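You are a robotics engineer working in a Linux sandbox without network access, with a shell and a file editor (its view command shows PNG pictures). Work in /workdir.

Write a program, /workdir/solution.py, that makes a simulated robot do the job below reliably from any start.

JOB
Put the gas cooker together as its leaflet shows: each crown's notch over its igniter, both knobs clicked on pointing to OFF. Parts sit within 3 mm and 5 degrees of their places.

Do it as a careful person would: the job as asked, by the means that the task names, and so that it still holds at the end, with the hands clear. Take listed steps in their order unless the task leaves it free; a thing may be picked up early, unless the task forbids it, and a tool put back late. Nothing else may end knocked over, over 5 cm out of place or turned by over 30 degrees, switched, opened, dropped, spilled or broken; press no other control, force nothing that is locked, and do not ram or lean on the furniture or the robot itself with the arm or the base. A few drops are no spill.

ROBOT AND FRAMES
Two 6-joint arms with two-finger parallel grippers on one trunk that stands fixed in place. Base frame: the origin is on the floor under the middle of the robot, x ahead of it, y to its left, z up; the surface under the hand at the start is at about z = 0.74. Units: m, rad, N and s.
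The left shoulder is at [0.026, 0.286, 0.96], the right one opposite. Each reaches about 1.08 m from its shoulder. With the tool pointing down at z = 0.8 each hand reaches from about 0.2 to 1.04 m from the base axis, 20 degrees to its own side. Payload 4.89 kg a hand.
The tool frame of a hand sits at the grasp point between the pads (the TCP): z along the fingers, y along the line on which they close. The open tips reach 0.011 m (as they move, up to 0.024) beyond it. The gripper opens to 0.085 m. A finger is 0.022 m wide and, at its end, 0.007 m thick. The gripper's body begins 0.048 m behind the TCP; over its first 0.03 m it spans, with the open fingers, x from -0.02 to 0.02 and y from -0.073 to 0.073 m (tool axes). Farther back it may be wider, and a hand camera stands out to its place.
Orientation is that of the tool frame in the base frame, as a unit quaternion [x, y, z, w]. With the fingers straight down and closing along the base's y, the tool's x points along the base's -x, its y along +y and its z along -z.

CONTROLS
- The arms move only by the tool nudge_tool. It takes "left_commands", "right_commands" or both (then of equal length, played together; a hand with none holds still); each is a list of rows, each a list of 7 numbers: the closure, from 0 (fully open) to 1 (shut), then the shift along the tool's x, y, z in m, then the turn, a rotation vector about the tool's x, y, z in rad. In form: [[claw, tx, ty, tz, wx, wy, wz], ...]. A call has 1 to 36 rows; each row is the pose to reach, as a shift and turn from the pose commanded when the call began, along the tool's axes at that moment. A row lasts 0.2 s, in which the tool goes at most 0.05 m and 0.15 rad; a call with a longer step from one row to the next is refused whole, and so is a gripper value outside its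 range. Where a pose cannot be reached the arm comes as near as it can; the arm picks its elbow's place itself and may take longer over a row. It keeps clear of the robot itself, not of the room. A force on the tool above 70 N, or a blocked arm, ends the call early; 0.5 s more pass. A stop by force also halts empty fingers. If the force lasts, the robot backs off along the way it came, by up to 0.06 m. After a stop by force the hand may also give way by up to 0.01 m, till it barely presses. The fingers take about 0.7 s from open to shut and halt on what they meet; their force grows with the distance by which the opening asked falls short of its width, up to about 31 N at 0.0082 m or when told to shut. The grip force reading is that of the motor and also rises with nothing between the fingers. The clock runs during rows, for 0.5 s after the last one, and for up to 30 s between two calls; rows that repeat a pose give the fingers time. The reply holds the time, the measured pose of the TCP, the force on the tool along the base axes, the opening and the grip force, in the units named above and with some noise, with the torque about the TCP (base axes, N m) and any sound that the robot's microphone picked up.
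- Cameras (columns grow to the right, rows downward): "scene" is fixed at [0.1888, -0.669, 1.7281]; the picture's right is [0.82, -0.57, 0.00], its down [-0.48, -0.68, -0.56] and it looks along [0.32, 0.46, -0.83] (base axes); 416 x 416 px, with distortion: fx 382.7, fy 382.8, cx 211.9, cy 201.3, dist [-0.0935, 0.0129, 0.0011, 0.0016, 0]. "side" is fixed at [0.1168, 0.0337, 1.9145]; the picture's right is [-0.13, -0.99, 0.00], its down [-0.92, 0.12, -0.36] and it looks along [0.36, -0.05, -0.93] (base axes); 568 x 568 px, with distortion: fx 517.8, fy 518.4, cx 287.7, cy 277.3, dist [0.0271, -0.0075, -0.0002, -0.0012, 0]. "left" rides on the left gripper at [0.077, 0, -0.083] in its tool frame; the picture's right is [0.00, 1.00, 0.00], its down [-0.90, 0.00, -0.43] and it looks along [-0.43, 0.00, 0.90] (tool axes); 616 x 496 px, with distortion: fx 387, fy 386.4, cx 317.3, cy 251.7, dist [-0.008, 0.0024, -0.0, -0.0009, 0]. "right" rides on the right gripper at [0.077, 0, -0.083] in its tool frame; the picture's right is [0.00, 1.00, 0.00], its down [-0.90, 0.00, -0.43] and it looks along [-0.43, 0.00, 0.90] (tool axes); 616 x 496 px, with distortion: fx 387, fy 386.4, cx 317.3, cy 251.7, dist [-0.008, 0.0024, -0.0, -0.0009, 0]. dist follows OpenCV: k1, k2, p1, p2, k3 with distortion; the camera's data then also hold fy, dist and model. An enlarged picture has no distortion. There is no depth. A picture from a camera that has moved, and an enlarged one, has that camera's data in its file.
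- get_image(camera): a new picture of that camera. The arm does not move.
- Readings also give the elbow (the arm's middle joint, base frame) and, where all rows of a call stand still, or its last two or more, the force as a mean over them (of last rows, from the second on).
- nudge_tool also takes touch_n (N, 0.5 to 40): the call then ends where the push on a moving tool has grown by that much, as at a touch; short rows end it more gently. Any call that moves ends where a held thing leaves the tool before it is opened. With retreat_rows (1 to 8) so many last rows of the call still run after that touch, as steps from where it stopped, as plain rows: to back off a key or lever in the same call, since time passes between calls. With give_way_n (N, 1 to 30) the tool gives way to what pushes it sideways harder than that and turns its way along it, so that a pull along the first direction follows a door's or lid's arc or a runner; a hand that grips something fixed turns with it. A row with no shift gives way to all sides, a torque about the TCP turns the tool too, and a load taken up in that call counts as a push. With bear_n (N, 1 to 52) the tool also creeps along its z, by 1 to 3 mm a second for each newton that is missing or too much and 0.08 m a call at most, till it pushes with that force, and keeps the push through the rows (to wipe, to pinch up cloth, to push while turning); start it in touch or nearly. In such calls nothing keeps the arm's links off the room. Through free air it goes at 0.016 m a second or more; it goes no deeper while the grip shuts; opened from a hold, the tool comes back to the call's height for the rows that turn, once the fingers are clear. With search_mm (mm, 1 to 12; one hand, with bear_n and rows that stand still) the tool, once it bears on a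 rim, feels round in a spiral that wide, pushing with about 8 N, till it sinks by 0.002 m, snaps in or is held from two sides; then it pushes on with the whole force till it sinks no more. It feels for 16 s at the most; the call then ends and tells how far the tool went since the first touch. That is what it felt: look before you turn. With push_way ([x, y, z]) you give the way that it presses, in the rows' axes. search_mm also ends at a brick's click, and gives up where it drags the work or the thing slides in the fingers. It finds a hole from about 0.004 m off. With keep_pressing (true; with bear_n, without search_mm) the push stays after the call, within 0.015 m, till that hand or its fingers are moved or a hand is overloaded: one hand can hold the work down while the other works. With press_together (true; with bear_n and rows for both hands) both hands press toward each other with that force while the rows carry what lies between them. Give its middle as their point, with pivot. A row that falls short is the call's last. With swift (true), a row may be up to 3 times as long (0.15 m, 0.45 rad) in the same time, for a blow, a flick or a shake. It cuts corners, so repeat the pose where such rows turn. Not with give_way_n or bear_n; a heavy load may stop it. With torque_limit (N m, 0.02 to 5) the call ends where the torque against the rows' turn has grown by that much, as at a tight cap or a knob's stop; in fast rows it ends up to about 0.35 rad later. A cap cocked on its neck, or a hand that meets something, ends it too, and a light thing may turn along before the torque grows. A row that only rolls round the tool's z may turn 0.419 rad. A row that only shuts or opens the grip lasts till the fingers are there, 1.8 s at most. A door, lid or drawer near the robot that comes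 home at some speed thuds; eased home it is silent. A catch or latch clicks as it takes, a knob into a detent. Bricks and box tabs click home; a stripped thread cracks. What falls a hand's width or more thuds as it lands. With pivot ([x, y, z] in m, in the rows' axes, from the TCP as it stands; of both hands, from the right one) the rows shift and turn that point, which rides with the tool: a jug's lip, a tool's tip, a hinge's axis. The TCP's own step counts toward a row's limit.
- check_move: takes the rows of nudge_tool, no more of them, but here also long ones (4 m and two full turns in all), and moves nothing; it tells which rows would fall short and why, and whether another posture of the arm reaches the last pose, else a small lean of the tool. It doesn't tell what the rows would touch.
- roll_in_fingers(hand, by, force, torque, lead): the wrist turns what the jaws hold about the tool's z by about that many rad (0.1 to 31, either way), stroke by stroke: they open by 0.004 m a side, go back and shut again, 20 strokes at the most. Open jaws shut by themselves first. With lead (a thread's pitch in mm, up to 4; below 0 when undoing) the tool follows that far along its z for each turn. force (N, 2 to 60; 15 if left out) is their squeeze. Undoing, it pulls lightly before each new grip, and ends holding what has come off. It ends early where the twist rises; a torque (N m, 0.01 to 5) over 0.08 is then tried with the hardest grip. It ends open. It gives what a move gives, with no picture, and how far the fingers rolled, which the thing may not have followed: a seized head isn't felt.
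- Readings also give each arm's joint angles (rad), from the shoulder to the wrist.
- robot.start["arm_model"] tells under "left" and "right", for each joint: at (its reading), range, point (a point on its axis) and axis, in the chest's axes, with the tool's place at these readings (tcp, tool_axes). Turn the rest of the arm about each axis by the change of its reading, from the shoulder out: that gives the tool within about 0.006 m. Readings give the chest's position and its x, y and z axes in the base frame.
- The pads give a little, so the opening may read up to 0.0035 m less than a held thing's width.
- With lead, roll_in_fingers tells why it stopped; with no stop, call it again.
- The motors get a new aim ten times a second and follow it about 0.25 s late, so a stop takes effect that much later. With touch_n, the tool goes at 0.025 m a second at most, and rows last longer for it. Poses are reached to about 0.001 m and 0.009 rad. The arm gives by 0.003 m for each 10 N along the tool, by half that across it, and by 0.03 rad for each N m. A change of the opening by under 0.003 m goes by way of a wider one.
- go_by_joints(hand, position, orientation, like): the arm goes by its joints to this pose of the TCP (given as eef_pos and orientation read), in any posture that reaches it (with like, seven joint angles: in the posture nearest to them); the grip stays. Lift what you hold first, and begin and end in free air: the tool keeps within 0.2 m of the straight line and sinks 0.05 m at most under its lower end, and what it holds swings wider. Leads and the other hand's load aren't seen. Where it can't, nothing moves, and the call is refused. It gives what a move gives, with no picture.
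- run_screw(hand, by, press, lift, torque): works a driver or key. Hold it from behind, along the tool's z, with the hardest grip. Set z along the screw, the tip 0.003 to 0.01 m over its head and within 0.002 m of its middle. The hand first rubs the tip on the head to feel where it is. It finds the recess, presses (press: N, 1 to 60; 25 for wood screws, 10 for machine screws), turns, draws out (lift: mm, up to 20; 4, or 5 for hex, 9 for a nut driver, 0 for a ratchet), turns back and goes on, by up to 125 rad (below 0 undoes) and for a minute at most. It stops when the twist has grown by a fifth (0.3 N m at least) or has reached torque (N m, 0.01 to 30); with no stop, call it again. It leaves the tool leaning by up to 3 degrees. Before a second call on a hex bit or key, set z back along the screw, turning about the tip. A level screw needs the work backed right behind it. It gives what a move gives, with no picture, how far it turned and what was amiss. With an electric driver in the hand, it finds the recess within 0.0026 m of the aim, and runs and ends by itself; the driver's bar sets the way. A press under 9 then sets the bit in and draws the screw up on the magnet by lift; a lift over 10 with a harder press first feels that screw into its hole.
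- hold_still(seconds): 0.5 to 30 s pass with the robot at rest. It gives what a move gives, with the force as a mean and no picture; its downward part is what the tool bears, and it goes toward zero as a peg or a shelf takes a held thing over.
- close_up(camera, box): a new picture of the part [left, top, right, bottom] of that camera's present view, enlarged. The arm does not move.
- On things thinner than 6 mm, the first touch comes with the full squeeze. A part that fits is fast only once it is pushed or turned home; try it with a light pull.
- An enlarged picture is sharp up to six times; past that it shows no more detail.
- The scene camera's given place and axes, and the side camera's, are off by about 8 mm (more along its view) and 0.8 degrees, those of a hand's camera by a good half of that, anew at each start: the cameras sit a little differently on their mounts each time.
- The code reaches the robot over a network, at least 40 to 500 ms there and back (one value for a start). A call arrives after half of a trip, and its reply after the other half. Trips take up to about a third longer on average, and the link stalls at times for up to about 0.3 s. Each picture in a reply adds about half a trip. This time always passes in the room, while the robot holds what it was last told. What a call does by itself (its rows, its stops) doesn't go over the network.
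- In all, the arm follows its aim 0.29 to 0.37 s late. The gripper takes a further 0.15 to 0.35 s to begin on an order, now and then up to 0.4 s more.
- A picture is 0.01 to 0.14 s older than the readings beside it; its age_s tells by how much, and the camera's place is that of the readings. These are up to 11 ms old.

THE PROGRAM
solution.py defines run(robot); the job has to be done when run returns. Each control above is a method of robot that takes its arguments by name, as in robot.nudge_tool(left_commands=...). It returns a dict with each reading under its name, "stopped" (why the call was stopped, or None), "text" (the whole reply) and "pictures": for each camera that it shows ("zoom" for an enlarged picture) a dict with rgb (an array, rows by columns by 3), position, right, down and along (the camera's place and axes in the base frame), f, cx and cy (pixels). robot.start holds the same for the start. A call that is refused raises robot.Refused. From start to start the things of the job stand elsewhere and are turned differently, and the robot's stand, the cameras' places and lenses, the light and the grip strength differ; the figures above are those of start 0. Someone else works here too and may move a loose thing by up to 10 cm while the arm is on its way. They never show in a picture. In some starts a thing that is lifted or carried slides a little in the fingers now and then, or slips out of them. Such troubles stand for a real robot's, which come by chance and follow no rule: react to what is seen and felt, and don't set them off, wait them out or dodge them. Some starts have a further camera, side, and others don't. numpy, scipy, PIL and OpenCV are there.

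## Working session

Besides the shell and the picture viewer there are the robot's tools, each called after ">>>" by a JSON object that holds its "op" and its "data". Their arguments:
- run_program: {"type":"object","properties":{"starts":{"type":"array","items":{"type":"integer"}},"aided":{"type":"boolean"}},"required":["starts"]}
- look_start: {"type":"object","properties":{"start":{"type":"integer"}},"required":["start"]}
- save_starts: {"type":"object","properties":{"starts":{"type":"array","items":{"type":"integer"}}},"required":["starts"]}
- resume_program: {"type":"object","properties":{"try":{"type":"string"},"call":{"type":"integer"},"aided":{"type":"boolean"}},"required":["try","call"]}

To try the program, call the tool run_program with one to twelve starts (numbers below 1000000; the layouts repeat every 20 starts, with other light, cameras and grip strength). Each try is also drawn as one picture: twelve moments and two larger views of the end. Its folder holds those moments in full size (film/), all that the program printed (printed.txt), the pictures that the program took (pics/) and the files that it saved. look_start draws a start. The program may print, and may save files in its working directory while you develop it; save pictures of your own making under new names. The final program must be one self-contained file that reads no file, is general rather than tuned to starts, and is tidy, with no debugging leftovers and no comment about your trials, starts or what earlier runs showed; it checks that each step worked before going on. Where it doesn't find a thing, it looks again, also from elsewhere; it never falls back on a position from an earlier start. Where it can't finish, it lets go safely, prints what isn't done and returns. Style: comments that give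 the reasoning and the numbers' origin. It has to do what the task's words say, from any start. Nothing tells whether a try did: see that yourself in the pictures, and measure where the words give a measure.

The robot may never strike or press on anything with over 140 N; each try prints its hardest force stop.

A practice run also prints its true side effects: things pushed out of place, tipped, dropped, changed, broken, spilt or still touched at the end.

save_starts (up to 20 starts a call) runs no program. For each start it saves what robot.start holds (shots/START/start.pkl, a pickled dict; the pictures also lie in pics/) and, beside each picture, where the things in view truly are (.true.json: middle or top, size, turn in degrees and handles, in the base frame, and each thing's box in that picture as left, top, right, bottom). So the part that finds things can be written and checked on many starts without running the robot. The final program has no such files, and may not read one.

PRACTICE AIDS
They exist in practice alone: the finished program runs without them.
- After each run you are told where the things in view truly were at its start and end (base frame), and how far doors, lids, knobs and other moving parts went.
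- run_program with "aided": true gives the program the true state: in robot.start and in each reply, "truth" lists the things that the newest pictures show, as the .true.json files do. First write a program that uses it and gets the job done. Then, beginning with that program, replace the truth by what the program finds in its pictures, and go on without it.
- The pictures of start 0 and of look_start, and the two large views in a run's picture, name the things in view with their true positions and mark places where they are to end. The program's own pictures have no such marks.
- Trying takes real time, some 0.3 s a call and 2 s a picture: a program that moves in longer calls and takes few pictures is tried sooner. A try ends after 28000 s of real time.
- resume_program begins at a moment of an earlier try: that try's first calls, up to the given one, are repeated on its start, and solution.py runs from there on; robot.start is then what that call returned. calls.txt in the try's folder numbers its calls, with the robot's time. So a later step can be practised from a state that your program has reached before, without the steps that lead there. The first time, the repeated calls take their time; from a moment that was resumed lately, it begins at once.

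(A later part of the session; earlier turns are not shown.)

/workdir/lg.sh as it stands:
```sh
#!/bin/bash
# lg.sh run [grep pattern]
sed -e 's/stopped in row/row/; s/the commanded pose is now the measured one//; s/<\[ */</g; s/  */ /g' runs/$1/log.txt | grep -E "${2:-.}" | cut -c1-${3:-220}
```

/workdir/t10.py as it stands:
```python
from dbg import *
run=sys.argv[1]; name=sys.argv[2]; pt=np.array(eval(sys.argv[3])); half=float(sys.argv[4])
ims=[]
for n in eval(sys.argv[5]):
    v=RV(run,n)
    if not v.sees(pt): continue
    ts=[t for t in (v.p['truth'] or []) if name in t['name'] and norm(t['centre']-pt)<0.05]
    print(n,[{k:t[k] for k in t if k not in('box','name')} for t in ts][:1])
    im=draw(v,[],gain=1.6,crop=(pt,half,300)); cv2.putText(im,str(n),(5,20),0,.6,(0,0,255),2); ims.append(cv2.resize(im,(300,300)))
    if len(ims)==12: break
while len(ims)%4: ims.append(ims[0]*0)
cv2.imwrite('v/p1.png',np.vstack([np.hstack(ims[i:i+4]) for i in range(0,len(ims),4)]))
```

>>> {"op": "run_program", "data": {"starts": [100,101,102,103,104,107,108,110], "aided": true}}

```text
start 100: the program ran to its end; ended at 1442 s after 601 calls; force stops 0; side effects: none; picture: runs/016_start100/film.png
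truly, at the start (base frame, m): cooker body middle [0.504, -0.07, 0.788], turned -90.0 degrees; large drip pan middle [0.413, -0.48, 0.756], turned -57.0 degrees; large burner crown middle [0.501, -0.349, 0.76], turned 137.0 degrees; large cooker ring cap middle [0.595, -0.349, 0.756], turned -21.0 degrees; square cooker grid middle [0.645, -0.504, 0.772], turned 78.0 degrees; small drip pan middle [0.382, 0.323, 0.756], turned -170.0 degrees; small burner crown middle [0.519, 0.18, 0.76], turned -26.0 degrees; small cooker ring cap middle [0.691, 0.207, 0.756], turned 80.0 degrees; square cooker grid middle [0.643, 0.394, 0.772], turned 156.0 degrees; gas knob middle [0.677, 0.039, 0.754], turned -94.0 degrees; gas knob middle [0.392, 0.201, 0.762], turned -20.0 degrees; parts board middle [0.528, 0.276, 0.744], turned -88.0 degrees; gas cooker leaflet middle [0.833, -0.062, 0.873], turned -87.0 degrees; parts board middle [0.503, -0.421, 0.744], turned -93.0 degrees
truly, at the end (base frame, m): cooker body middle [0.504, -0.07, 0.788], turned -90.0 degrees; large drip pan middle [0.529, 0.021, 0.81], turned 4.0 degrees; large burner crown middle [0.529, 0.022, 0.826], turned 180.0 degrees; large cooker ring cap middle [0.529, 0.021, 0.839], turned 24.0 degrees; square cooker grid middle [0.527, -0.163, 0.83], turned 0.0 degrees; small drip pan middle [0.527, -0.163, 0.81], turned 160.0 degrees; small burner crown middle [0.528, -0.162, 0.826], turned -180.0 degrees; small cooker ring cap middle [0.529, -0.163, 0.839], turned 50.0 degrees; square cooker grid middle [0.529, 0.021, 0.83], turned 90.0 degrees; gas knob middle [0.405, 0.022, 0.818], turned -90.0 degrees; gas knob middle [0.395, 0.137, 0.765], turned 4.0 degrees; parts board middle [0.503, -0.421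, 0.744], turned -93.0 degrees; parts board middle [0.528, 0.276, 0.744], turned -88.0 degrees
Trouble: the small drip pan slipped out of the fingers.
Trouble: the large crown slipped out of the fingers.
Trouble: the small crown slipped out of the fingers.
Trouble: the knob slipped out of the fingers.
Stopped: the knob was not found.
Not done: knob of the small burner.

start 101: the program ran to its end; ended at 963 s after 398 calls; force stops 0; side effects: none; picture: runs/016_start101/film.png
truly, at the start (base frame, m): cooker body middle [0.554, 0.03, 0.788], turned -90.0 degrees; large drip pan middle [0.44, -0.425, 0.756], turned -70.0 degrees; large burner crown middle [0.448, -0.238, 0.76], turned -146.0 degrees; large cooker ring cap middle [0.564, -0.249, 0.756], turned -105.0 degrees; square cooker grid middle [0.611, -0.404, 0.772], turned 83.0 degrees; small drip pan middle [0.401, 0.503, 0.756], turned 90.0 degrees; small burner crown middle [0.533, 0.459, 0.76], turned 2.0 degrees; small cooker ring cap middle [0.393, 0.332, 0.756], turned 38.0 degrees; square cooker grid middle [0.679, 0.464, 0.772], turned -99.0 degrees; gas knob middle [0.731, -0.118, 0.754], turned 78.0 degrees; gas knob middle [0.653, 0.313, 0.762], turned -92.0 degrees; parts board middle [0.55, 0.399, 0.744], turned -88.0 degrees; parts board middle [0.556, -0.325, 0.744], turned -91.0 degrees
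truly, at the end (base frame, m): cooker body middle [0.554, 0.03, 0.788], turned -90.0 degrees; large drip pan middle [0.578, 0.122, 0.81], turned -26.0 degrees; large burner crown middle [0.578, 0.123, 0.826], turned -180.0 degrees; large cooker ring cap middle [0.578, 0.122, 0.839], turned 85.0 degrees; square cooker grid middle [0.578, -0.062, 0.83], turned 90.0 degrees; small drip pan middle [0.578, -0.062, 0.81], turned 31.0 degrees; small burner crown middle [0.578, -0.063, 0.826], turned -179.0 degrees; small cooker ring cap middle [0.578, -0.063, 0.839], turned -8.0 degrees; square cooker grid middle [0.577, 0.123, 0.83], turned 0.0 degrees; gas knob middle [0.455, -0.062, 0.818], turned -90.0 degrees; gas knob middle [0.455, 0.122, 0.818], turned -90.0 degrees; parts board middle [0.55, 0.399, 0.744], turned -88.0 degrees; parts board middle [0.556, -0.325, 0.744], turned -91.0 degrees
Trouble: the large cap slipped out of the fingers.
Trouble: the grid slipped out of the fingers.
Trouble: the knob slipped out of the fingers.
Trouble: the knob slipped out of the fingers.
The cooker is put together.

start 102: the program ran to its end; ended at 1949 s after 751 calls; force stops 0; side effects: none; picture: runs/016_start102/film.png
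truly, at the start (base frame, m): cooker body middle [0.653, -0.036, 0.788], turned 5.0 degrees; large drip pan middle [0.508, -0.463, 0.756], turned 150.0 degrees; large burner crown middle [0.743, -0.365, 0.76], turned -99.0 degrees; large cooker ring cap middle [0.639, -0.317, 0.756], turned -90.0 degrees; square cooker grid middle [0.768, -0.515, 0.772], turned 72.0 degrees; small drip pan middle [0.608, 0.399, 0.755], turned -74.0 degrees; small burner crown middle [0.519, 0.2, 0.76], turned -64.0 degrees; small cooker ring cap middle [0.603, 0.205, 0.756], turned -13.0 degrees; square cooker grid middle [0.819, 0.318, 0.772], turned 94.0 degrees; gas knob middle [0.596, -0.231, 0.754], turned 146.0 degrees; gas knob middle [0.697, 0.275, 0.762], turned -100.0 degrees; parts board middle [0.654, -0.402, 0.744], turned -90.0 degrees; parts board middle [0.654, 0.262, 0.744], turned -90.0 degrees
truly, at the end (base frame, m): cooker body middle [0.653, -0.036, 0.788], turned 5.0 degrees; large drip pan middle [0.559, -0.019, 0.81], turned -175.0 degrees; large burner crown middle [0.559, -0.021, 0.826], turned -85.0 degrees; large cooker ring cap middle [0.56, -0.02, 0.839], turned 30.0 degrees; square cooker grid middle [0.575, -0.304, 0.775], turned -100.0 degrees; small drip pan middle [0.743, -0.003, 0.81], turned -98.0 degrees; small burner crown middle [0.743, -0.004, 0.826], turned -85.0 degrees; small cooker ring cap middle [0.743, -0.003, 0.839], turned -23.0 degrees; square cooker grid middle [0.56, -0.021, 0.83], turned 95.0 degrees; gas knob middle [0.654, -0.242, 0.754], turned 99.0 degrees; gas knob middle [0.697, 0.275, 0.762], turned -100.0 degrees; parts board middle [0.654, -0.402, 0.744], turned -90.0 degrees; parts board middle [0.654, 0.262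, 0.744], turned -90.0 degrees
The large cap is in the way.
Trouble: the large crown slipped out of the fingers.
Trouble: the large cap slipped out of the fingers.
Trouble: the fingers did not get down to the large cap.
Trouble: the fingers did not get down to the large cap.
Trouble: the fingers did not get down to the large cap.
Trouble: the fingers did not get down to the large cap.
Trouble: the fingers did not get down to the large cap.
Trouble: the fingers did not get down to the large cap.
The knob is in the way.
Trouble: the grid slipped out of the fingers.
Trouble: the fingers did not get down to the grid.
Trouble: the grid is no longer where it was seen.
Trouble: the fingers did not get down to the grid.
Not done: grid of the small burner, knob of the large burner, knob of the small burner.

start 103: the program ran to its end; ended at 824 s after 396 calls; force stops 0; side effects: none; picture: runs/016_start103/film.png
truly, at the start (base frame, m): cooker body middle [0.654, -0.02, 0.788], turned -90.0 degrees; large drip pan middle [0.534, -0.485, 0.756], turned -79.0 degrees; large burner crown middle [0.544, -0.267, 0.76], turned -145.0 degrees; large cooker ring cap middle [0.639, -0.267, 0.756], turned -90.0 degrees; square cooker grid middle [0.749, -0.432, 0.772], turned 93.0 degrees; small drip pan middle [0.541, 0.395, 0.756], turned 98.0 degrees; small burner crown middle [0.532, 0.243, 0.76], turned -6.0 degrees; small cooker ring cap middle [0.656, 0.265, 0.756], turned -75.0 degrees; square cooker grid middle [0.714, 0.45, 0.772], turned 112.0 degrees; gas knob middle [0.72, -0.289, 0.762], turned 78.0 degrees; gas knob middle [0.907, 0.317, 0.754], turned -166.0 degrees; parts board middle [0.654, -0.352, 0.744], turned -90.0 degrees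; parts board middle [0.673, 0.335, 0.744], turned -87.0 degrees; gas cooker leaflet middle [0.985, -0.004, 0.873], turned -93.0 degrees
truly, at the end (base frame, m): cooker body middle [0.654, -0.02, 0.788], turned -90.0 degrees; large drip pan middle [0.678, 0.071, 0.81], turned -33.0 degrees; large burner crown middle [0.678, 0.072, 0.826], turned -180.0 degrees; large cooker ring cap middle [0.678, 0.071, 0.839], turned -83.0 degrees; square cooker grid middle [0.679, -0.113, 0.83], turned 90.0 degrees; small drip pan middle [0.677, -0.112, 0.81], turned 48.0 degrees; small burner crown middle [0.678, -0.112, 0.826], turned -179.0 degrees; small cooker ring cap middle [0.678, -0.112, 0.839], turned -108.0 degrees; square cooker grid middle [0.677, 0.072, 0.83], turned -180.0 degrees; gas knob middle [0.555, 0.072, 0.818], turned -90.0 degrees; gas knob middle [0.555, -0.112, 0.818], turned -90.0 degrees; parts board middle [0.654, -0.352, 0.744], turned -90.0 degrees; parts board middle [0.673, 0.335, 0.744], turned -87.0 degrees
Trouble: the small crown slipped out of the fingers.
Trouble: a move was refused (row 1 steps farther than a row can; nothing moved).
Trouble: the large cap slipped out of the fingers.
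Trouble: the large cap slipped out of the fingers.
The cooker is put together.

start 104: the program ran to its end; ended at 821 s after 345 calls; force stops 0; side effects: none; picture: runs/016_start104/film.png
truly, at the start (base frame, m): cooker body middle [0.604, -0.07, 0.788], turned -90.0 degrees; large drip pan middle [0.49, -0.495, 0.756], turned -170.0 degrees; large burner crown middle [0.702, -0.394, 0.76], turned -10.0 degrees; large cooker ring cap middle [0.554, -0.379, 0.756], turned -83.0 degrees; square cooker grid middle [0.649, -0.532, 0.772], turned 1.0 degrees; small drip pan middle [0.506, 0.37, 0.756], turned -79.0 degrees; small burner crown middle [0.435, 0.22, 0.76], turned 11.0 degrees; small cooker ring cap middle [0.624, 0.218, 0.756], turned -75.0 degrees; square cooker grid middle [0.733, 0.364, 0.772], turned -36.0 degrees; gas knob middle [0.48, -0.377, 0.762], turned 2.0 degrees; gas knob middle [0.738, 0.183, 0.762], turned 168.0 degrees; parts board middle [0.598, 0.278, 0.744], turned -95.0 degrees; parts board middle [0.604, -0.402, 0.744], turned -90.0 degrees
truly, at the end (base frame, m): cooker body middle [0.604, -0.07, 0.788], turned -90.0 degrees; large drip pan middle [0.629, 0.023, 0.81], turned -109.0 degrees; large burner crown middle [0.629, 0.022, 0.826], turned 180.0 degrees; large cooker ring cap middle [0.629, 0.021, 0.839], turned -53.0 degrees; square cooker grid middle [0.649, -0.532, 0.772], turned 1.0 degrees; small drip pan middle [0.629, -0.161, 0.81], turned -108.0 degrees; small burner crown middle [0.628, -0.162, 0.826], turned 180.0 degrees; small cooker ring cap middle [0.586, 0.131, 0.752], turned 35.0 degrees; square cooker grid middle [0.733, 0.364, 0.772], turned -36.0 degrees; gas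 knob middle [0.48, -0.377, 0.762], turned 2.0 degrees; gas knob middle [0.738, 0.183, 0.762], turned 168.0 degrees; parts board middle [0.598, 0.278, 0.744], turned -95.0 degrees; parts board middle [0.604, -0.402, 0.744], turned -90.0 degrees
Trouble: the small drip pan is no longer where it was seen.
Trouble: the small crown slipped out of the fingers.
Trouble: a move was refused (row 1 steps farther than a row can; nothing moved).
Trouble: the small cap slipped out of the fingers.
Stopped: the small cap was not found.
Not done: small cap, grid of the large burner, grid of the small burner, knob of the large burner, knob of the small burner.

start 107: the program ran to its end; ended at 592 s after 272 calls; force stops 0; side effects: none; picture: runs/016_start107/film.png
truly, at the start (base frame, m): cooker body middle [0.508, 0.072, 0.788], turned -174.0 degrees; large drip pan middle [0.387, -0.393, 0.755], turned -77.0 degrees; large burner crown middle [0.36, -0.251, 0.76], turned 42.0 degrees; large cooker ring cap middle [0.536, -0.196, 0.756], turned 79.0 degrees; square cooker grid middle [0.573, -0.345, 0.772], turned 75.0 degrees; small drip pan middle [0.389, 0.521, 0.756], turned -104.0 degrees; small burner crown middle [0.455, 0.273, 0.752], turned -149.0 degrees; small cooker ring cap middle [0.533, 0.345, 0.756], turned -144.0 degrees; square cooker grid middle [0.548, 0.539, 0.772], turned 93.0 degrees; gas knob middle [0.645, -0.183, 0.762], turned -74.0 degrees; gas knob middle [0.673, 0.347, 0.762], turned -67.0 degrees; parts board middle [0.521, 0.417, 0.744], turned -87.0 degrees; parts board middle [0.504, -0.252, 0.744], turned -90.0 degrees; gas cooker leaflet middle [0.837, 0.099, 0.873], turned -91.0 degrees
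truly, at the end (base frame, m): cooker body middle [0.508, 0.072, 0.788], turned -174.0 degrees; large drip pan middle [0.602, 0.057, 0.81], turned -41.0 degrees; large burner crown middle [0.602, 0.057, 0.826], turned 96.0 degrees; large cooker ring cap middle [0.602, 0.057, 0.839], turned 100.0 degrees; square cooker grid middle [0.602, 0.058, 0.83], turned 6.0 degrees; small drip pan middle [0.419, 0.037, 0.81], turned -171.0 degrees; small burner crown middle [0.419, 0.037, 0.826], turned 96.0 degrees; small cooker ring cap middle [0.42, 0.037, 0.839], turned -145.0 degrees; square cooker grid middle [0.419, 0.037, 0.83], turned -173.0 degrees; gas knob middle [0.406, 0.16, 0.818], turned -174.0 degrees; gas knob middle [0.588, 0.18, 0.818], turned -173.0 degrees; parts board middle [0.504, -0.252, 0.744], turned -90.0 degrees; parts board middle [0.521, 0.417, 0.744], turned -87.0 degrees
Trouble: a move was refused (row 1 steps farther than a row can; nothing moved).
Trouble: a move was refused (row 1 steps farther than a row can; nothing moved).
The cooker is put together.

start 108: the program ran to its end; ended at 714 s after 325 calls; force stops 0; side effects: none; picture: runs/016_start108/film.png
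truly, at the start (base frame, m): cooker body middle [0.604, -0.07, 0.788], turned -90.0 degrees; large drip pan middle [0.486, -0.526, 0.756], turned -63.0 degrees; large burner crown middle [0.519, -0.324, 0.76], turned -146.0 degrees; large cooker ring cap middle [0.637, -0.36, 0.756], turned -69.0 degrees; square cooker grid middle [0.701, -0.542, 0.772], turned -14.0 degrees; small drip pan middle [0.531, 0.397, 0.756], turned -135.0 degrees; small burner crown middle [0.704, 0.223, 0.76], turned -160.0 degrees; small cooker ring cap middle [0.573, 0.219, 0.756], turned -95.0 degrees; square cooker grid middle [0.752, 0.348, 0.772], turned 82.0 degrees; gas knob middle [0.78, -0.287, 0.762], turned -42.0 degrees; gas knob middle [0.751, 0.156, 0.762], turned -24.0 degrees; parts board middle [0.627, -0.412, 0.744], turned -91.0 degrees; parts board middle [0.612, 0.267, 0.744], turned -91.0 degrees
truly, at the end (base frame, m): cooker body middle [0.604, -0.07, 0.788], turned -90.0 degrees; large drip pan middle [0.629, 0.022, 0.81], turned -5.0 degrees; large burner crown middle [0.627, 0.022, 0.826], turned 180.0 degrees; large cooker ring cap middle [0.627, 0.023, 0.839], turned -39.0 degrees; square cooker grid middle [0.627, -0.162, 0.83], turned -90.0 degrees; small drip pan middle [0.628, -0.162, 0.81], turned 180.0 degrees; small burner crown middle [0.628, -0.161, 0.826], turned 180.0 degrees; small cooker ring cap middle [0.627, -0.162, 0.839], turned -125.0 degrees; square cooker grid middle [0.628, 0.021, 0.83], turned -180.0 degrees; gas knob middle [0.505, -0.162, 0.818], turned -90.0 degrees; gas knob middle [0.505, 0.022, 0.818], turned -90.0 degrees; parts board middle [0.612, 0.267, 0.744], turned -91.0 degrees; parts board middle [0.627, -0.412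, 0.744], turned -91.0 degrees
Trouble: the large crown slipped out of the fingers.
Trouble: the small crown slipped out of the fingers.
The cooker is put together.

start 110: the program ran to its end; ended at 581 s after 326 calls; force stops 0; side effects: none; picture: runs/016_start110/film.png
truly, at the start (base frame, m): cooker body middle [0.504, -0.07, 0.788], turned -90.0 degrees; large drip pan middle [0.423, -0.559, 0.756], turned 21.0 degrees; large burner crown middle [0.403, -0.391, 0.76], turned 21.0 degrees; large cooker ring cap middle [0.549, -0.338, 0.756], turned 165.0 degrees; square cooker grid middle [0.664, -0.492, 0.772], turned 0.0 degrees; small drip pan middle [0.406, 0.421, 0.756], turned 175.0 degrees; small burner crown middle [0.652, 0.223, 0.76], turned 75.0 degrees; small cooker ring cap middle [0.433, 0.249, 0.756], turned -105.0 degrees; square cooker grid middle [0.569, 0.439, 0.772], turned 19.0 degrees; gas knob middle [0.665, -0.349, 0.762], turned -164.0 degrees; gas knob middle [0.681, 0.093, 0.754], turned -103.0 degrees; parts board middle [0.513, -0.425, 0.744], turned -87.0 degrees; gas cooker leaflet middle [0.836, -0.11, 0.873], turned -90.0 degrees; parts board middle [0.496, 0.299, 0.744], turned -87.0 degrees
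truly, at the end (base frame, m): cooker body middle [0.504, -0.07, 0.788], turned -90.0 degrees; large drip pan middle [0.528, 0.023, 0.81], turned 64.0 degrees; large burner crown middle [0.528, 0.023, 0.826], turned 180.0 degrees; large cooker ring cap middle [0.529, 0.023, 0.839], turned 158.0 degrees; square cooker grid middle [0.529, -0.161, 0.83], turned 0.0 degrees; small drip pan middle [0.529, -0.162, 0.81], turned 130.0 degrees; small burner crown middle [0.529, -0.162, 0.826], turned -180.0 degrees; small cooker ring cap middle [0.529, -0.163, 0.839], turned -138.0 degrees; square cooker grid middle [0.528, 0.023, 0.83], turned 180.0 degrees; gas knob middle [0.405, -0.162, 0.818], turned -90.0 degrees; gas knob middle [0.405, 0.022, 0.818], turned -90.0 degrees; parts board middle [0.496, 0.299, 0.744], turned -87.0 degrees; parts board middle [0.513, -0.425, 0.744], turned -87.0 degrees
Trouble: the large drip pan slipped out of the fingers.
Trouble: the large cap is no longer where it was seen.
Trouble: the large cap slipped out of the fingers.
Trouble: the large cap slipped out of the fingers.
Trouble: the knob slipped out of the fingers.
The cooker is put together.
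```

```bash
cd /workdir && for s in 103 107; do ./lg.sh 016_start$s . 200 | grep -B5 -A3 refused | cut -c1-200; echo; done
```

```text
 [143 p45] made out large cap 0.856 <639. -266.9 748. ] tilt 0.0 yaw -0.0> | vs truth [-0. 0.1 -0. ] tilt 0.0/0 yaw 0.0
 [143 p45] grip large cap right 0.103 True <639. -266.9 748. ] tilt 0.0 yaw -0.0> <639. -266.9 774.5] tilt 180.0 yaw -120.0> 
 [145 p46] closer large cap 0.749 1 <639. -267. 747.8] tilt 0.0 yaw -0.0> 
 [146 p46] down [-0.3 -0.2 0.2] 0.279 None [0.0, 0.6, 0.4] 
 [147 p46] gripped 0.0589 0.059 [-0.3 -0.2 -0. ] 
Trouble: a move was refused (row 1 steps farther than a row can; nothing moved).
 [151 p46] lay down large cap 1.22 <600.8 -310.2 747.2] tilt 0.0 yaw -60.0> 
 [154 p46] set down large cap <602.4 -309.2 747.9] tilt 0.3 yaw -60.0> <602.6 -309.3 774.5] tilt 179.7 yaw 180.0> TOUCH 
 [160 p48] made out large cap 0.805 <601.3 -309.4 748.7] tilt 0.0 yaw -0.0> | vs truth [-0.7 0.6 0.7] tilt 0.0/0 yaw 0.0

 [77 p27] made out large crown 0.905 <360.3 -251.1 748. ] tilt 0.0 yaw 42.0> | vs truth [ 0.3 -0.1 -0. ] tilt 0.0/0 yaw 0.0
 [77 p27] grip large crown right 0.15 True <360.3 -251.1 748. ] tilt 0.0 yaw 42.0> <360.3 -251.1 780. ] tilt 180.0 yaw -138.0> 
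 [79 p28] closer large crown 0.765 1 <360. -250.8 748.6] tilt 0.4 yaw 42.1> 
 [80 p28] down [ 0.6 0.2 -0.3] 0.317 None [0.2, -0.3, 0.2] 
 [81 p28] gripped 0.0568 0.058 [ 0.6 0.2 -0.3] 
Trouble: a move was refused (row 1 steps farther than a row can; nothing moved).
 [85 p28] lay down large crown 1.18 <424. -247.2 748.5] tilt 0.0 yaw 0.0> 
 [87 p28] set down large crown <424.7 -247.3 748.7] tilt 0.2 yaw 0.2> <424. -247.3 781. ] tilt 179.8 yaw -179.8> TOUCH 
 [93 p30] made out large crown 0.883 <425.2 -247.4 748. ] tilt 0.0 yaw -0.2> | vs truth [ 0.2 -0.4 -0. ] tilt 0.0/0 yaw -0.2
--
 [147 p45] made out small cap 0.64 <533.5 344.6 748.4] tilt 9.8 yaw 142.0> | vs truth [-0.5 0.5 0.3] tilt 9.8/0 yaw 0.0
 [147 p45] grip small cap left 0.103 True <533.5 344.6 748.4] tilt 9.8 yaw 142.0> <529.6 347.6 776.9] tilt 170.2 yaw 142.0> 
 [149 p46] closer small cap 0.582 1 <532.9 345.7 748.1] tilt 4.5 yaw 142.1> 
 [150 p46] down [-0.3 -0.5 0.1] 0.224 None [0.1, 0.1, 0.0] 
 [151 p46] gripped 0.0473 0.047 [-0.3 -0.5 -0.1] 
Trouble: a move was refused (row 1 steps farther than a row can; nothing moved).
 [155 p46] lay down small cap 1.18 <500.7 292.8 748.5] tilt 0.0 yaw 180.0> 
 [157 p46] set down small cap <500.1 294.6 748.4] tilt 0.3 yaw 180.0> <500.3 294.5 777.4] tilt 179.7 yaw 180.0> TOUCH 
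 [163 p48] made out small cap 0.823 <500.4 294.1 748.2] tilt 0.0 yaw -0.0> | vs truth [-0.6 0.1 0.2] tilt 0.0/0 yaw 0.0
```

```bash
cd /workdir && ./lg.sh 016_start100 . 170 | sed -n '/DROP knob/,$p' | head -40; echo; ./lg.sh 016_start104 . 170 | sed -n '/DROP small cap/,$p' | head -30
```

```text
DROP knob path <402.9 131.8 830. ] tilt 1.3 yaw 71.2>
Trouble: the knob slipped out of the fingers.
 [281 p80] made out knob 0.391 <398.8 130.8 753.9] tilt 10.2 yaw 177.8> | vs truth [ 1.4 -5.7 2.5] tilt 10.2/79 yaw 82.8
 [285 p82] made out knob 0.311 <499.4 62.2 828.3] tilt 87.0 yaw 34.3> | vs truth [112.5 -85.9 64.1] tilt 87.0/79 yaw -60.7
 [285 p82] made out knob 0.398 <494.2 54.3 835.8] tilt 103.9 yaw -110.4> | vs truth [109.1 -91.7 67.5] tilt 103.9/79 yaw 154.6
 [289 p84] made out knob 0.229 <359.5 36.3 769.3] tilt 124.7 yaw 47.9> | vs truth [ -46.8 -100.7 -3.6] tilt 124.7/79 yaw -47.1
 [293 p86] made out knob 0.857 <676.8 39.6 740.3] tilt 0.0 yaw -4.5> | vs truth [-0.2 0.6 0.1] tilt 0.0/0 yaw -0.5
 [293 p86] grip knob left 3.32 False <676.8 39.6 740.3] tilt 0.0 yaw -4.5> <676.8 39.6 770.7] tilt 180.0 yaw 155.5> 
 [295 p87] closer knob 0.729 1 <676.8 39.6 740.3] tilt 0.2 yaw -4.0> 
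 [296 p87] again [-0.7 0.1 2.2] 
 [297 p87] down [-0.7 0.1 0.2] 0.172 None [0.0, -1.1, -0.1] 
 [298 p87] gripped 0.0357 0.036 [-0.7 0.1 0.2] 
 [299 p87] lay down knob 0.457 <643.9 180.1 748.9] tilt 0.0 yaw 20.0> 
 [301 p87] set down knob <643.1 179.2 748.2] tilt 0.2 yaw 19.8> <643.7 179.2 778.4] tilt 179.8 yaw 179.8> TOUCH 
 [305 p88] sockets 0.847 0.504 [-0. 0.1 -0. ] 
 [305 p88] check large drip pan 1 0.679 0.745 True 0.443 | vs truth [-0.4 0.3 -0.3] tilt 0.0/0 yaw 0.0
 [307 p89] sockets 0.858 0.481 [0.1 0.2 0. ] 
 [307 p89] check large cap 1 0.765 0.823 True 0.328 | vs truth [-0.3 0.7 0.7] tilt 0.0/0 yaw 0.0
 [309 p90] sockets 0.854 0.491 [-0.2 0.1 -0. ] 
 [309 p90] check grid of the large burner 1 0.853 0.835 True 0.308 | vs truth [-0.4 0.7 -0.7] tilt 0.0/0 yaw -0.2
 [312 p91] sockets 0.836 0.552 [ 0.2 0.2 -0. ] 
 [312 p91] check small drip pan 1 0.662 0.765 True 0.293 | vs truth [0.5 0.5 0.8] tilt 0.0/0 yaw 0.0
 [314 p92] sockets 0.879 0.471 [ 0.1 0.1 -0. ] 
 [314 p92] check small cap 1 0.811 0.951 True 0.372 | vs truth [-0.8 0.4 2.4] tilt 0.0/0 yaw 0.0
 [316 p93] sockets 0.885 0.487 [-0. -0. -0.] 
 [316 p93] check grid of the small burner 1 0.797 0.867 True 0.534 | vs truth [0.2 0. 0.7] tilt 0.0/0 yaw -0.2
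 [321 p95] made out knob 0.846 <643. 179.5 748.1] tilt 0.0 yaw 20.2> | vs truth [-0. 0.5 -0.2] tilt 0.0/0 yaw 0.2
 [321 p95] grip knob left 0.0281 True <643. 179.5 748.1] tilt 0.0 yaw 20.2> <643. 179.5 790.1] tilt 180.0 yaw -159.8> 
 [323 p96] closer knob 0.83 1 <642.9 179.6 748.2] tilt 0.3 yaw 19.8> 
 [324 p96] again [-2.6 -1.4 -0.1] 
 [325 p96] down [ 0. -0.2 -0.3] 0.274 None [-0.5, 0.0, 0.9] 
 [326 p96] gripped 0.0101 0.01 [ 0. -0.2 -0.3] 
 [329 p97] in hand knob 0.67 <0.1 0.2 42.3] tilt 180.0 yaw -180.0> <-0. 0. 42.3] tilt 180.0 yaw 180.0> | vs truth [-0.9 0.5 0.1] tilt 0.3/0 yaw 0.1
 [329 p97] awk 0.736 
 [330 p97] entry [-0. -0.8 -0.1] 
 [331 p97] lowered TOUCH 0.0122 [-0.3 -1.2 12.2] [-0.3, 0.5, 0.0] 
 [332 p97] call left row 10 (left hand): it sank and bears again, or is held from two sides; {'the left tool went since the first touch': [-0.0003, 0.0007, -0.0008], 'hea
 [332 p97] search True [-0.6 -0.3 0.8] 
 [336 p98] sockets 0.928 0.43 [-0.4 -0.2 -0. ] 
 [336 p98] check knob of the large burner 1 0.721 1 True 0.701 | vs truth [-1.3 0.2 2.6] tilt 0.0/0 yaw -0.8

DROP small cap flip <624.8 132. 1149.5] tilt 106.5 yaw -105.1>
 [181 p52] call left None {'heard': 'thud'} <610.6 156.1 1141. ] tilt 73.5 yaw 99.7> [0.1, 0.2, 0.7] 
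Trouble: the small cap slipped out of the fingers.
 [190 p54] made out small cap 0.271 <589.6 134.4 763.2] tilt 0.0 yaw -0.0> | vs truth [ 3.6 3.4 19.2] tilt 0.0/167 yaw 0.0
 [190 p54] made out small cap 0.134 <546.8 158.8 752. ] tilt 88.6 yaw -3.0> | vs truth [-39.7 19.8 0.2] tilt 88.6/167 yaw 0.0
 [194 p56] made out small cap 0.291 <670.6 118.6 784.2] tilt 110.2 yaw -174.0> | vs truth [84.7 -4.8 29.5] tilt 110.2/167 yaw 0.0
 [215 p66] survey small cap 0.34@610,65 0.33@566,136 0.33@514,139 
 [222 p69] made out small cap 0.271 <519.7 160.8 767.2] tilt 94.6 yaw -139.5> | vs truth [-67. 21.9 14.5] tilt 94.6/167 yaw 0.0
 [224 p70] made out small cap 0.255 <627.2 57.2 825.6] tilt 82.9 yaw -174.8> | vs truth [ 40. -65.9 74.6] tilt 82.9/167 yaw 0.0
 [224 p70] made out small cap 0.276 <624.6 56.9 830.2] tilt 82.8 yaw -170.8> | vs truth [ 38.6 -66.2 79.2] tilt 82.8/167 yaw 0.0
 [228 p72] made out small cap 0.326 <587.3 134.7 744. ] tilt 21.0 yaw -165.0> | vs truth [-0.4 6. -0.6] tilt 21.0/167 yaw 0.0
 [230 p73] made out small cap 0.248 <526.4 159.8 771.8] tilt 96.9 yaw -2.7> | vs truth [-60.3 20.9 18.8] tilt 96.9/167 yaw 0.0
 [234 p75] made out small cap 0.289 <667.5 119.2 784.6] tilt 111.7 yaw -173.4> | vs truth [81.5 -4.3 29.7] tilt 111.7/167 yaw 0.0
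 [236 p76] made out small cap 0.263 <533.9 159.4 772.5] tilt 96.4 yaw 167.4> | vs truth [-52.7 20.4 19.6] tilt 96.4/167 yaw 0.0
 [242 p79] made out small cap 0.263 <604. 58. 824.9] tilt 80.0 yaw 27.6> | vs truth [ 12.6 -67.3 74.3] tilt 80.0/167 yaw 0.0
 [246 p81] made out small cap 0.335 <587.4 137.5 736.8] tilt 0.0 yaw -0.0> | vs truth [ 1.4 6.5 -7.2] tilt 0.0/167 yaw 0.0
 [248 p82] made out small cap 0.261 <525.2 142.8 766.4] tilt 53.3 yaw -30.0> | vs truth [-60.7 5.4 19.1] tilt 53.3/167 yaw 0.0
 [248 p82] made out small cap 0.27 <524.8 142.8 766.1] tilt 53.3 yaw -129.3> | vs truth [-61. 5.3 18.9] tilt 53.3/167 yaw 0.0
 [269 p92] survey small cap 0.35@587,137 0.33@490,137 0.33@608,135 
 [274 p94] made out small cap 0.276 <585.5 135.5 765.1] tilt 171.9 yaw -0.4> | vs truth [0. 5.5 5.2] tilt 171.9/167 yaw 0.0
 [274 p94] made out small cap 0.25 <518.3 161.2 770.6] tilt 95.1 yaw 32.9> | vs truth [-68.4 22.3 17.9] tilt 95.1/167 yaw 0.0
 [278 p96] made out small cap 0.256 <689.9 123.4 764.4] tilt 83.4 yaw 3.6> | vs truth [104.6 0.3 13.3] tilt 83.4/167 yaw 0.0
 [284 p99] made out small cap 0.266 <514.6 160.8 765.5] tilt 94.4 yaw -63.3> | vs truth [-72.1 21.8 12.9] tilt 94.4/167 yaw 0.0
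 [288 p101] made out small cap 0.219 <638.6 66.7 807.2] tilt 0.0 yaw 0.0> | vs truth [ 52.6 -64.3 63.2] tilt 0.0/167 yaw 0.0
 [290 p102] made out small cap 0.3 <586.3 137.2 740.1] tilt 0.0 yaw -0.0> | vs truth [ 0.3 6.2 -3.9] tilt 0.0/167 yaw 0.0
 [296 p105] made out small cap 0.303 <585.9 137.4 740. ] tilt 0.0 yaw 5.7> | vs truth [-0.1 6.4 -4. ] tilt 0.0/167 yaw 0.0
 [298 p106] made out small cap 0.277 <521.9 142.4 766.2] tilt 54.1 yaw -19.7> | vs truth [-63.9 4.9 18.9] tilt 54.1/167 yaw 0.0
 [302 p108] made out small cap 0.146 <597.3 76. 823.3] tilt 85.7 yaw -132.1> | vs truth [ 17.1 -60.5 71.9] tilt 85.7/167 yaw 0.0
 [302 p108] made out small cap 0.348 <634.4 119.5 775.1] tilt 63.9 yaw 16.4> | vs truth [48.3 -4.4 26.6] tilt 63.9/167 yaw 0.0
 [315 p114] survey small cap 0.33@509,139 0.33@607,-209 0.32@567,136 
```

```bash
cd /workdir && python3 t10.py 016_start100 knob "[0.395,0.137,0.765]" 0.06 "[78,79,80,81,82]+list(range(99,140))" | cut -c1-200 | head -4; cp v/p1.png v/p2.png; python3 t10.py 016_start104 "small cooker ring" "[0.586,0.131,0.752]" 0.06 "[53,54,55,56,71,72,80,81,93,94,101,102]" | cut -c1-200 | head -2
```

```text
78 []
79 [{'centre': [0.395, 0.137, 0.765], 'size': [0.036, 0.036, 0.028], 'yaw': 5.0, 'tilt': 79, 'foot_top_z': [0.738, 0.793]}]
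80 [{'centre': [0.395, 0.137, 0.765], 'size': [0.036, 0.036, 0.028], 'yaw': 5.0, 'tilt': 79, 'foot_top_z': [0.738, 0.793]}]
105 [{'centre': [0.395, 0.137, 0.765], 'size': [0.036, 0.036, 0.028], 'yaw': 4.0, 'tilt': 79, 'foot_top_z': [0.738, 0.793]}]
53 [{'centre': [0.586, 0.131, 0.752], 'size': [0.047, 0.047, 0.016], 'yaw': 35.0, 'tilt': 167, 'foot_top_z': [0.737, 0.767]}]
54 [{'centre': [0.586, 0.131, 0.752], 'size': [0.047, 0.047, 0.016], 'yaw': 35.0, 'tilt': 167, 'foot_top_z': [0.737, 0.767]}]
```

View /workdir/v/p2.png

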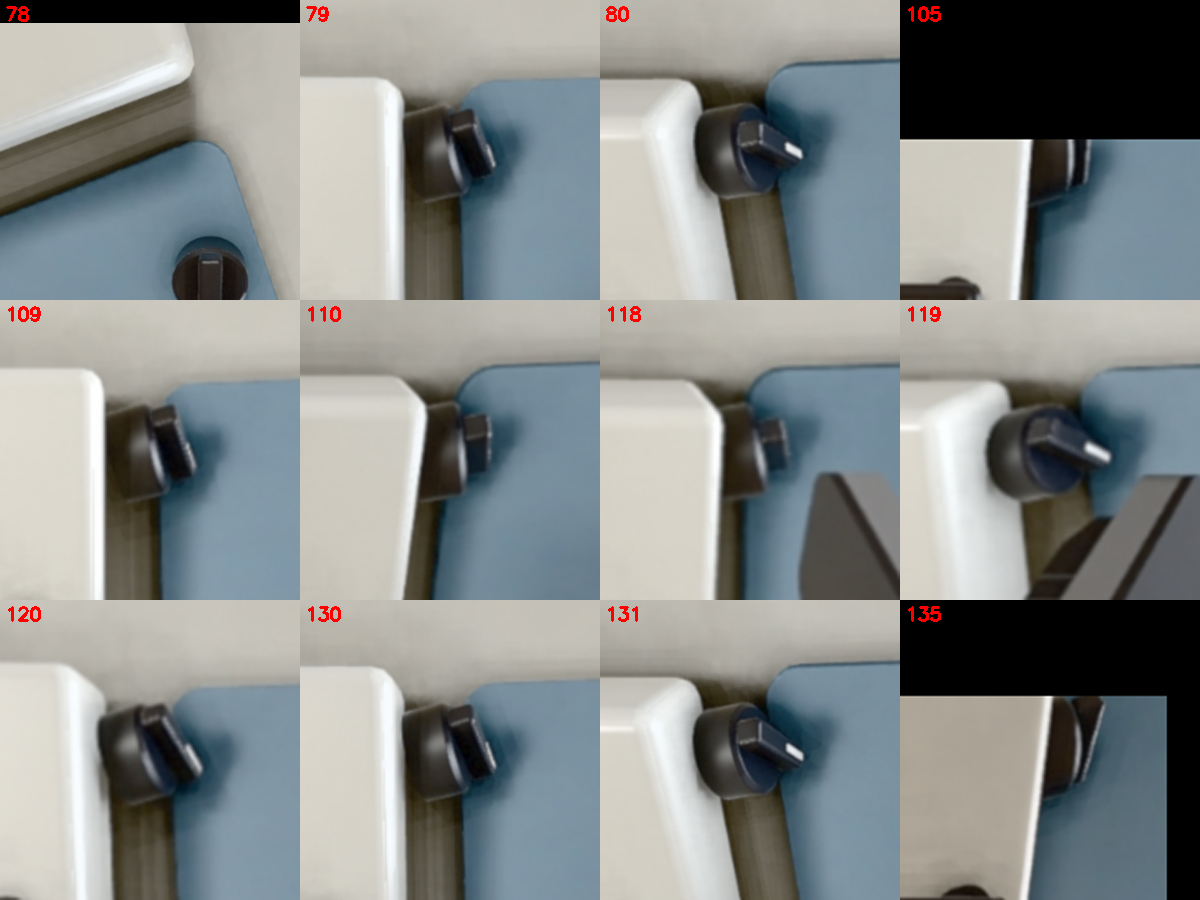

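View /workdir/v/p1.png

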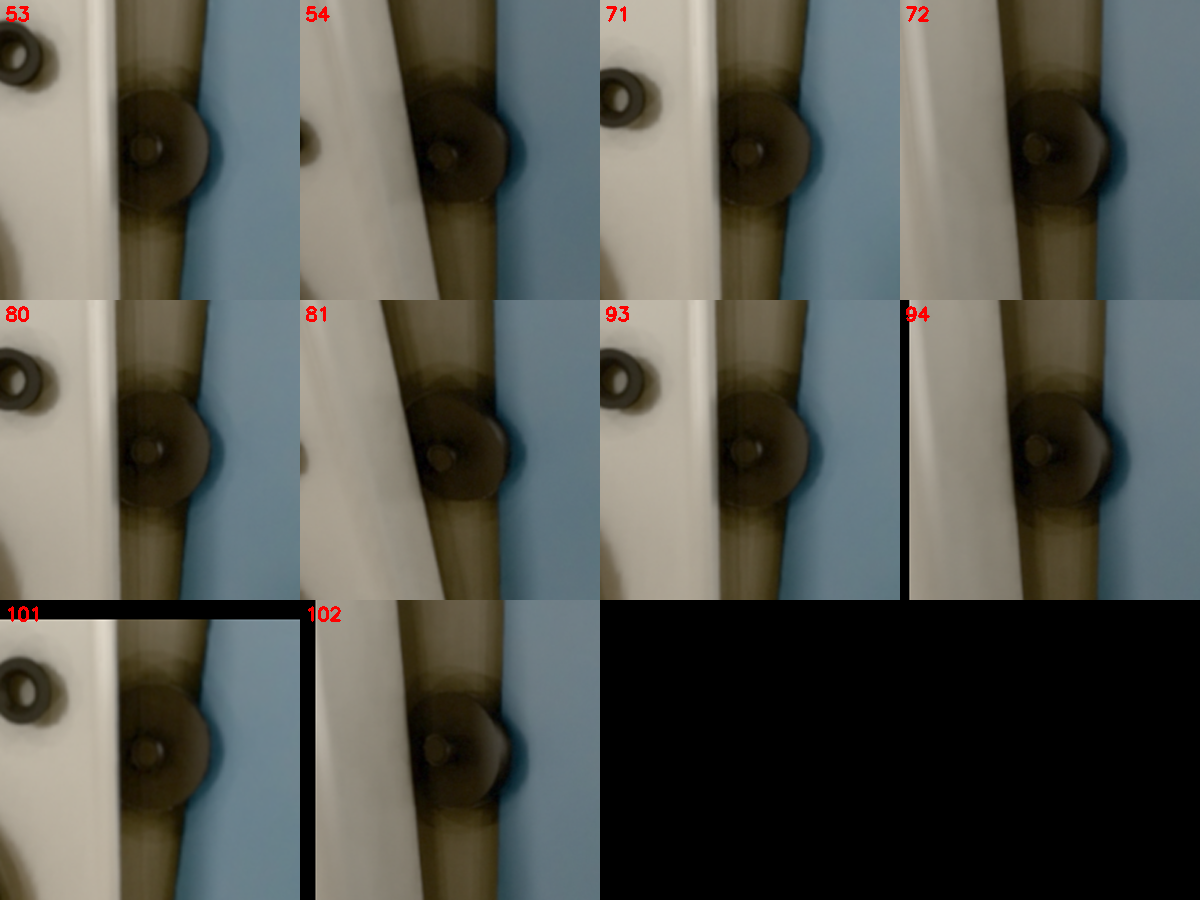

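```bash
cd /workdir && cat cases.py t14.py && sed -n 1,40p t16.py
```

```text
from dbg import *
def cases(pat='014_*'):
    out=[]
    for f in sorted(glob.glob(f'/workdir/runs/{pat}/case*.pkl')):
        c=pickle.load(open(f,'rb')); c['run']=f.split('/')[-2]; c['shape']=SHAPES[c['name']]; c['c']=np.array(c['truth']['centre']); out.append(c)
    return out
def cviews(c): return [RV(c['run'],c['first']+k) for k in (1,2,3)]
def sheet(ims,cols,size,f='v/p1.png'):
    ims=[cv2.resize(i,(size,size)) for i in ims]
    while len(ims)%cols: ims.append(ims[0]*0)
    cv2.imwrite(f,np.vstack([np.hstack(ims[i:i+cols]) for i in range(0,len(ims),cols)]))
def label(im,t): cv2.putText(im,t,(4,16),0,.5,(0,0,255),1,cv2.LINE_AA); return im
from cases import *
def things(c):
    ck=c['cooker']; return [(SHAPES[n],ck@p) for n,p in c['fitted']]+[(COOKER,ck)]
def terr(c):
    ck=c['cooker']; return Terrain(ck[2,3]-PLATE_HEIGHT,[apply(ck,h) for h in cooker_hulls()]+[apply(p,h) for s,p in things(c) for h in s.solids])
def masked(c,v,low=False):
    return v.without([apply(p,h) for s,p in things(c) if s.cue==c['shape'].cue for h in s.hulls]+([apply(c['cooker'],PLATE)] if low else []))
if __name__=='__main__':
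  rng=np.random.default_rng(1); ims=[]
  for k,c in enumerate(cases()):
    if k==16 or (len(sys.argv)>1 and str(k) not in sys.argv[1:]): continue
    s=c['shape']; vs=[masked(c,v) for v in cviews(c)[:2]]; t0=time.time()
    cs=candidates(s,vs[:1],c['cooker'],c['c']+[*rng.normal(0,.02,2),0],0.15)
    d=[norm((apply(p,s.middle)-c['c'])[:2]) for _,p in cs]
    out=f"{k} {s.name} {c['truth']['tilt']} cands "+' '.join('%.2f/%.0f'%(b,e*1000) for (b,_),e in zip(cs[:4],d))
    if cs:
        j=int(np.argmin(d[:4])); t1=time.time()
        m,p=make_out(s,cs[j][1],vs,c['cooker'],terr(c)); e=norm(apply(p,s.middle)-c['c'])*1000
        out+=' | %.2f err %.1f tilt %.0f t %.1f %.1f %s'%(m,e,tilt_of(p)/DEG,t1-t0,time.time()-t1,'BAD' if e>3.5 or abs(tilt_of(p)/DEG-c['truth']['tilt'])>7 else '')
        ims.append(label(draw(vs[1],[(s,p)],gain=1.6,crop=(c['c'],max(s.width*.75,.035),200)),f"{k} {c['truth']['tilt']} {m:.2f}"))
    print(out,flush=True)
  sheet(ims,7,200)
from cases import *
class FakeRobot:
    start=pickle.load(open('shots/0/start.pkl','rb'))
def job_for(c):
    j=Job(FakeRobot)
    for h in j.hands: h.cooker=c['cooker']
    j.set_cooker(c['cooker'])
    j.fitted=[s for s in j.steps for n,p in c['fitted'] if n==s.shape.name and norm(p[:2,3]-s.place[:2,3])<.002]
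    return j
if __name__=='__main__':
  for k,c in enumerate(cases()):
    if k==16 or (len(sys.argv)>1 and str(k) not in sys.argv[1:]): continue
    s=c['shape']; j=job_for(c)
    for n,f in c['loose'].items():
        for b,p in f:
            if b>.5 and n!=s.name: j.remember(Part(SHAPES[n],p,b))
    m,p=make_out(s,shift(c['c']-s.middle),j.masked(cviews(c)[:2],s,c['c']),c['cooker'],j.terrain())
    part=Part(s,p,m); j.remember(part); step=next(x for x in j.undone() if x.shape is s); h=j.hand_for(part.middle); t0=time.time()
    cost,g,straight=j.plan(h,part,step); t1=time.time()
    out=f"{k} {s.name} {c['truth']['tilt']} cost {cost:.1f} {'direct' if straight else 'relay'} t {t1-t0:.1f}"
    if g:
        out+=f" lean {180-tilt_of(p@g.tool)/DEG:.0f} pen {g.penalty:.1f}"
        if not straight:
            T=j.terrain([part]); rc,rp=best_resting(h,s,inverse(g.tool),j.free_spots(h,s,part.middle,T),g.points,T)
            tool=rp@g.tool
            out+=f" | rest {rc:.1f} tilt {tilt_of(rp)/DEG:.0f} lean {180-tilt_of(tool)/DEG:.0f} dir {np.round(tool[:2,2],1)} at {np.round(tool[:3,3]*1000)}"
    if cost>BLOCKED: out+=' room %s'%j.make_room(h,part,step,cost)
    print(out,flush=True)
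```

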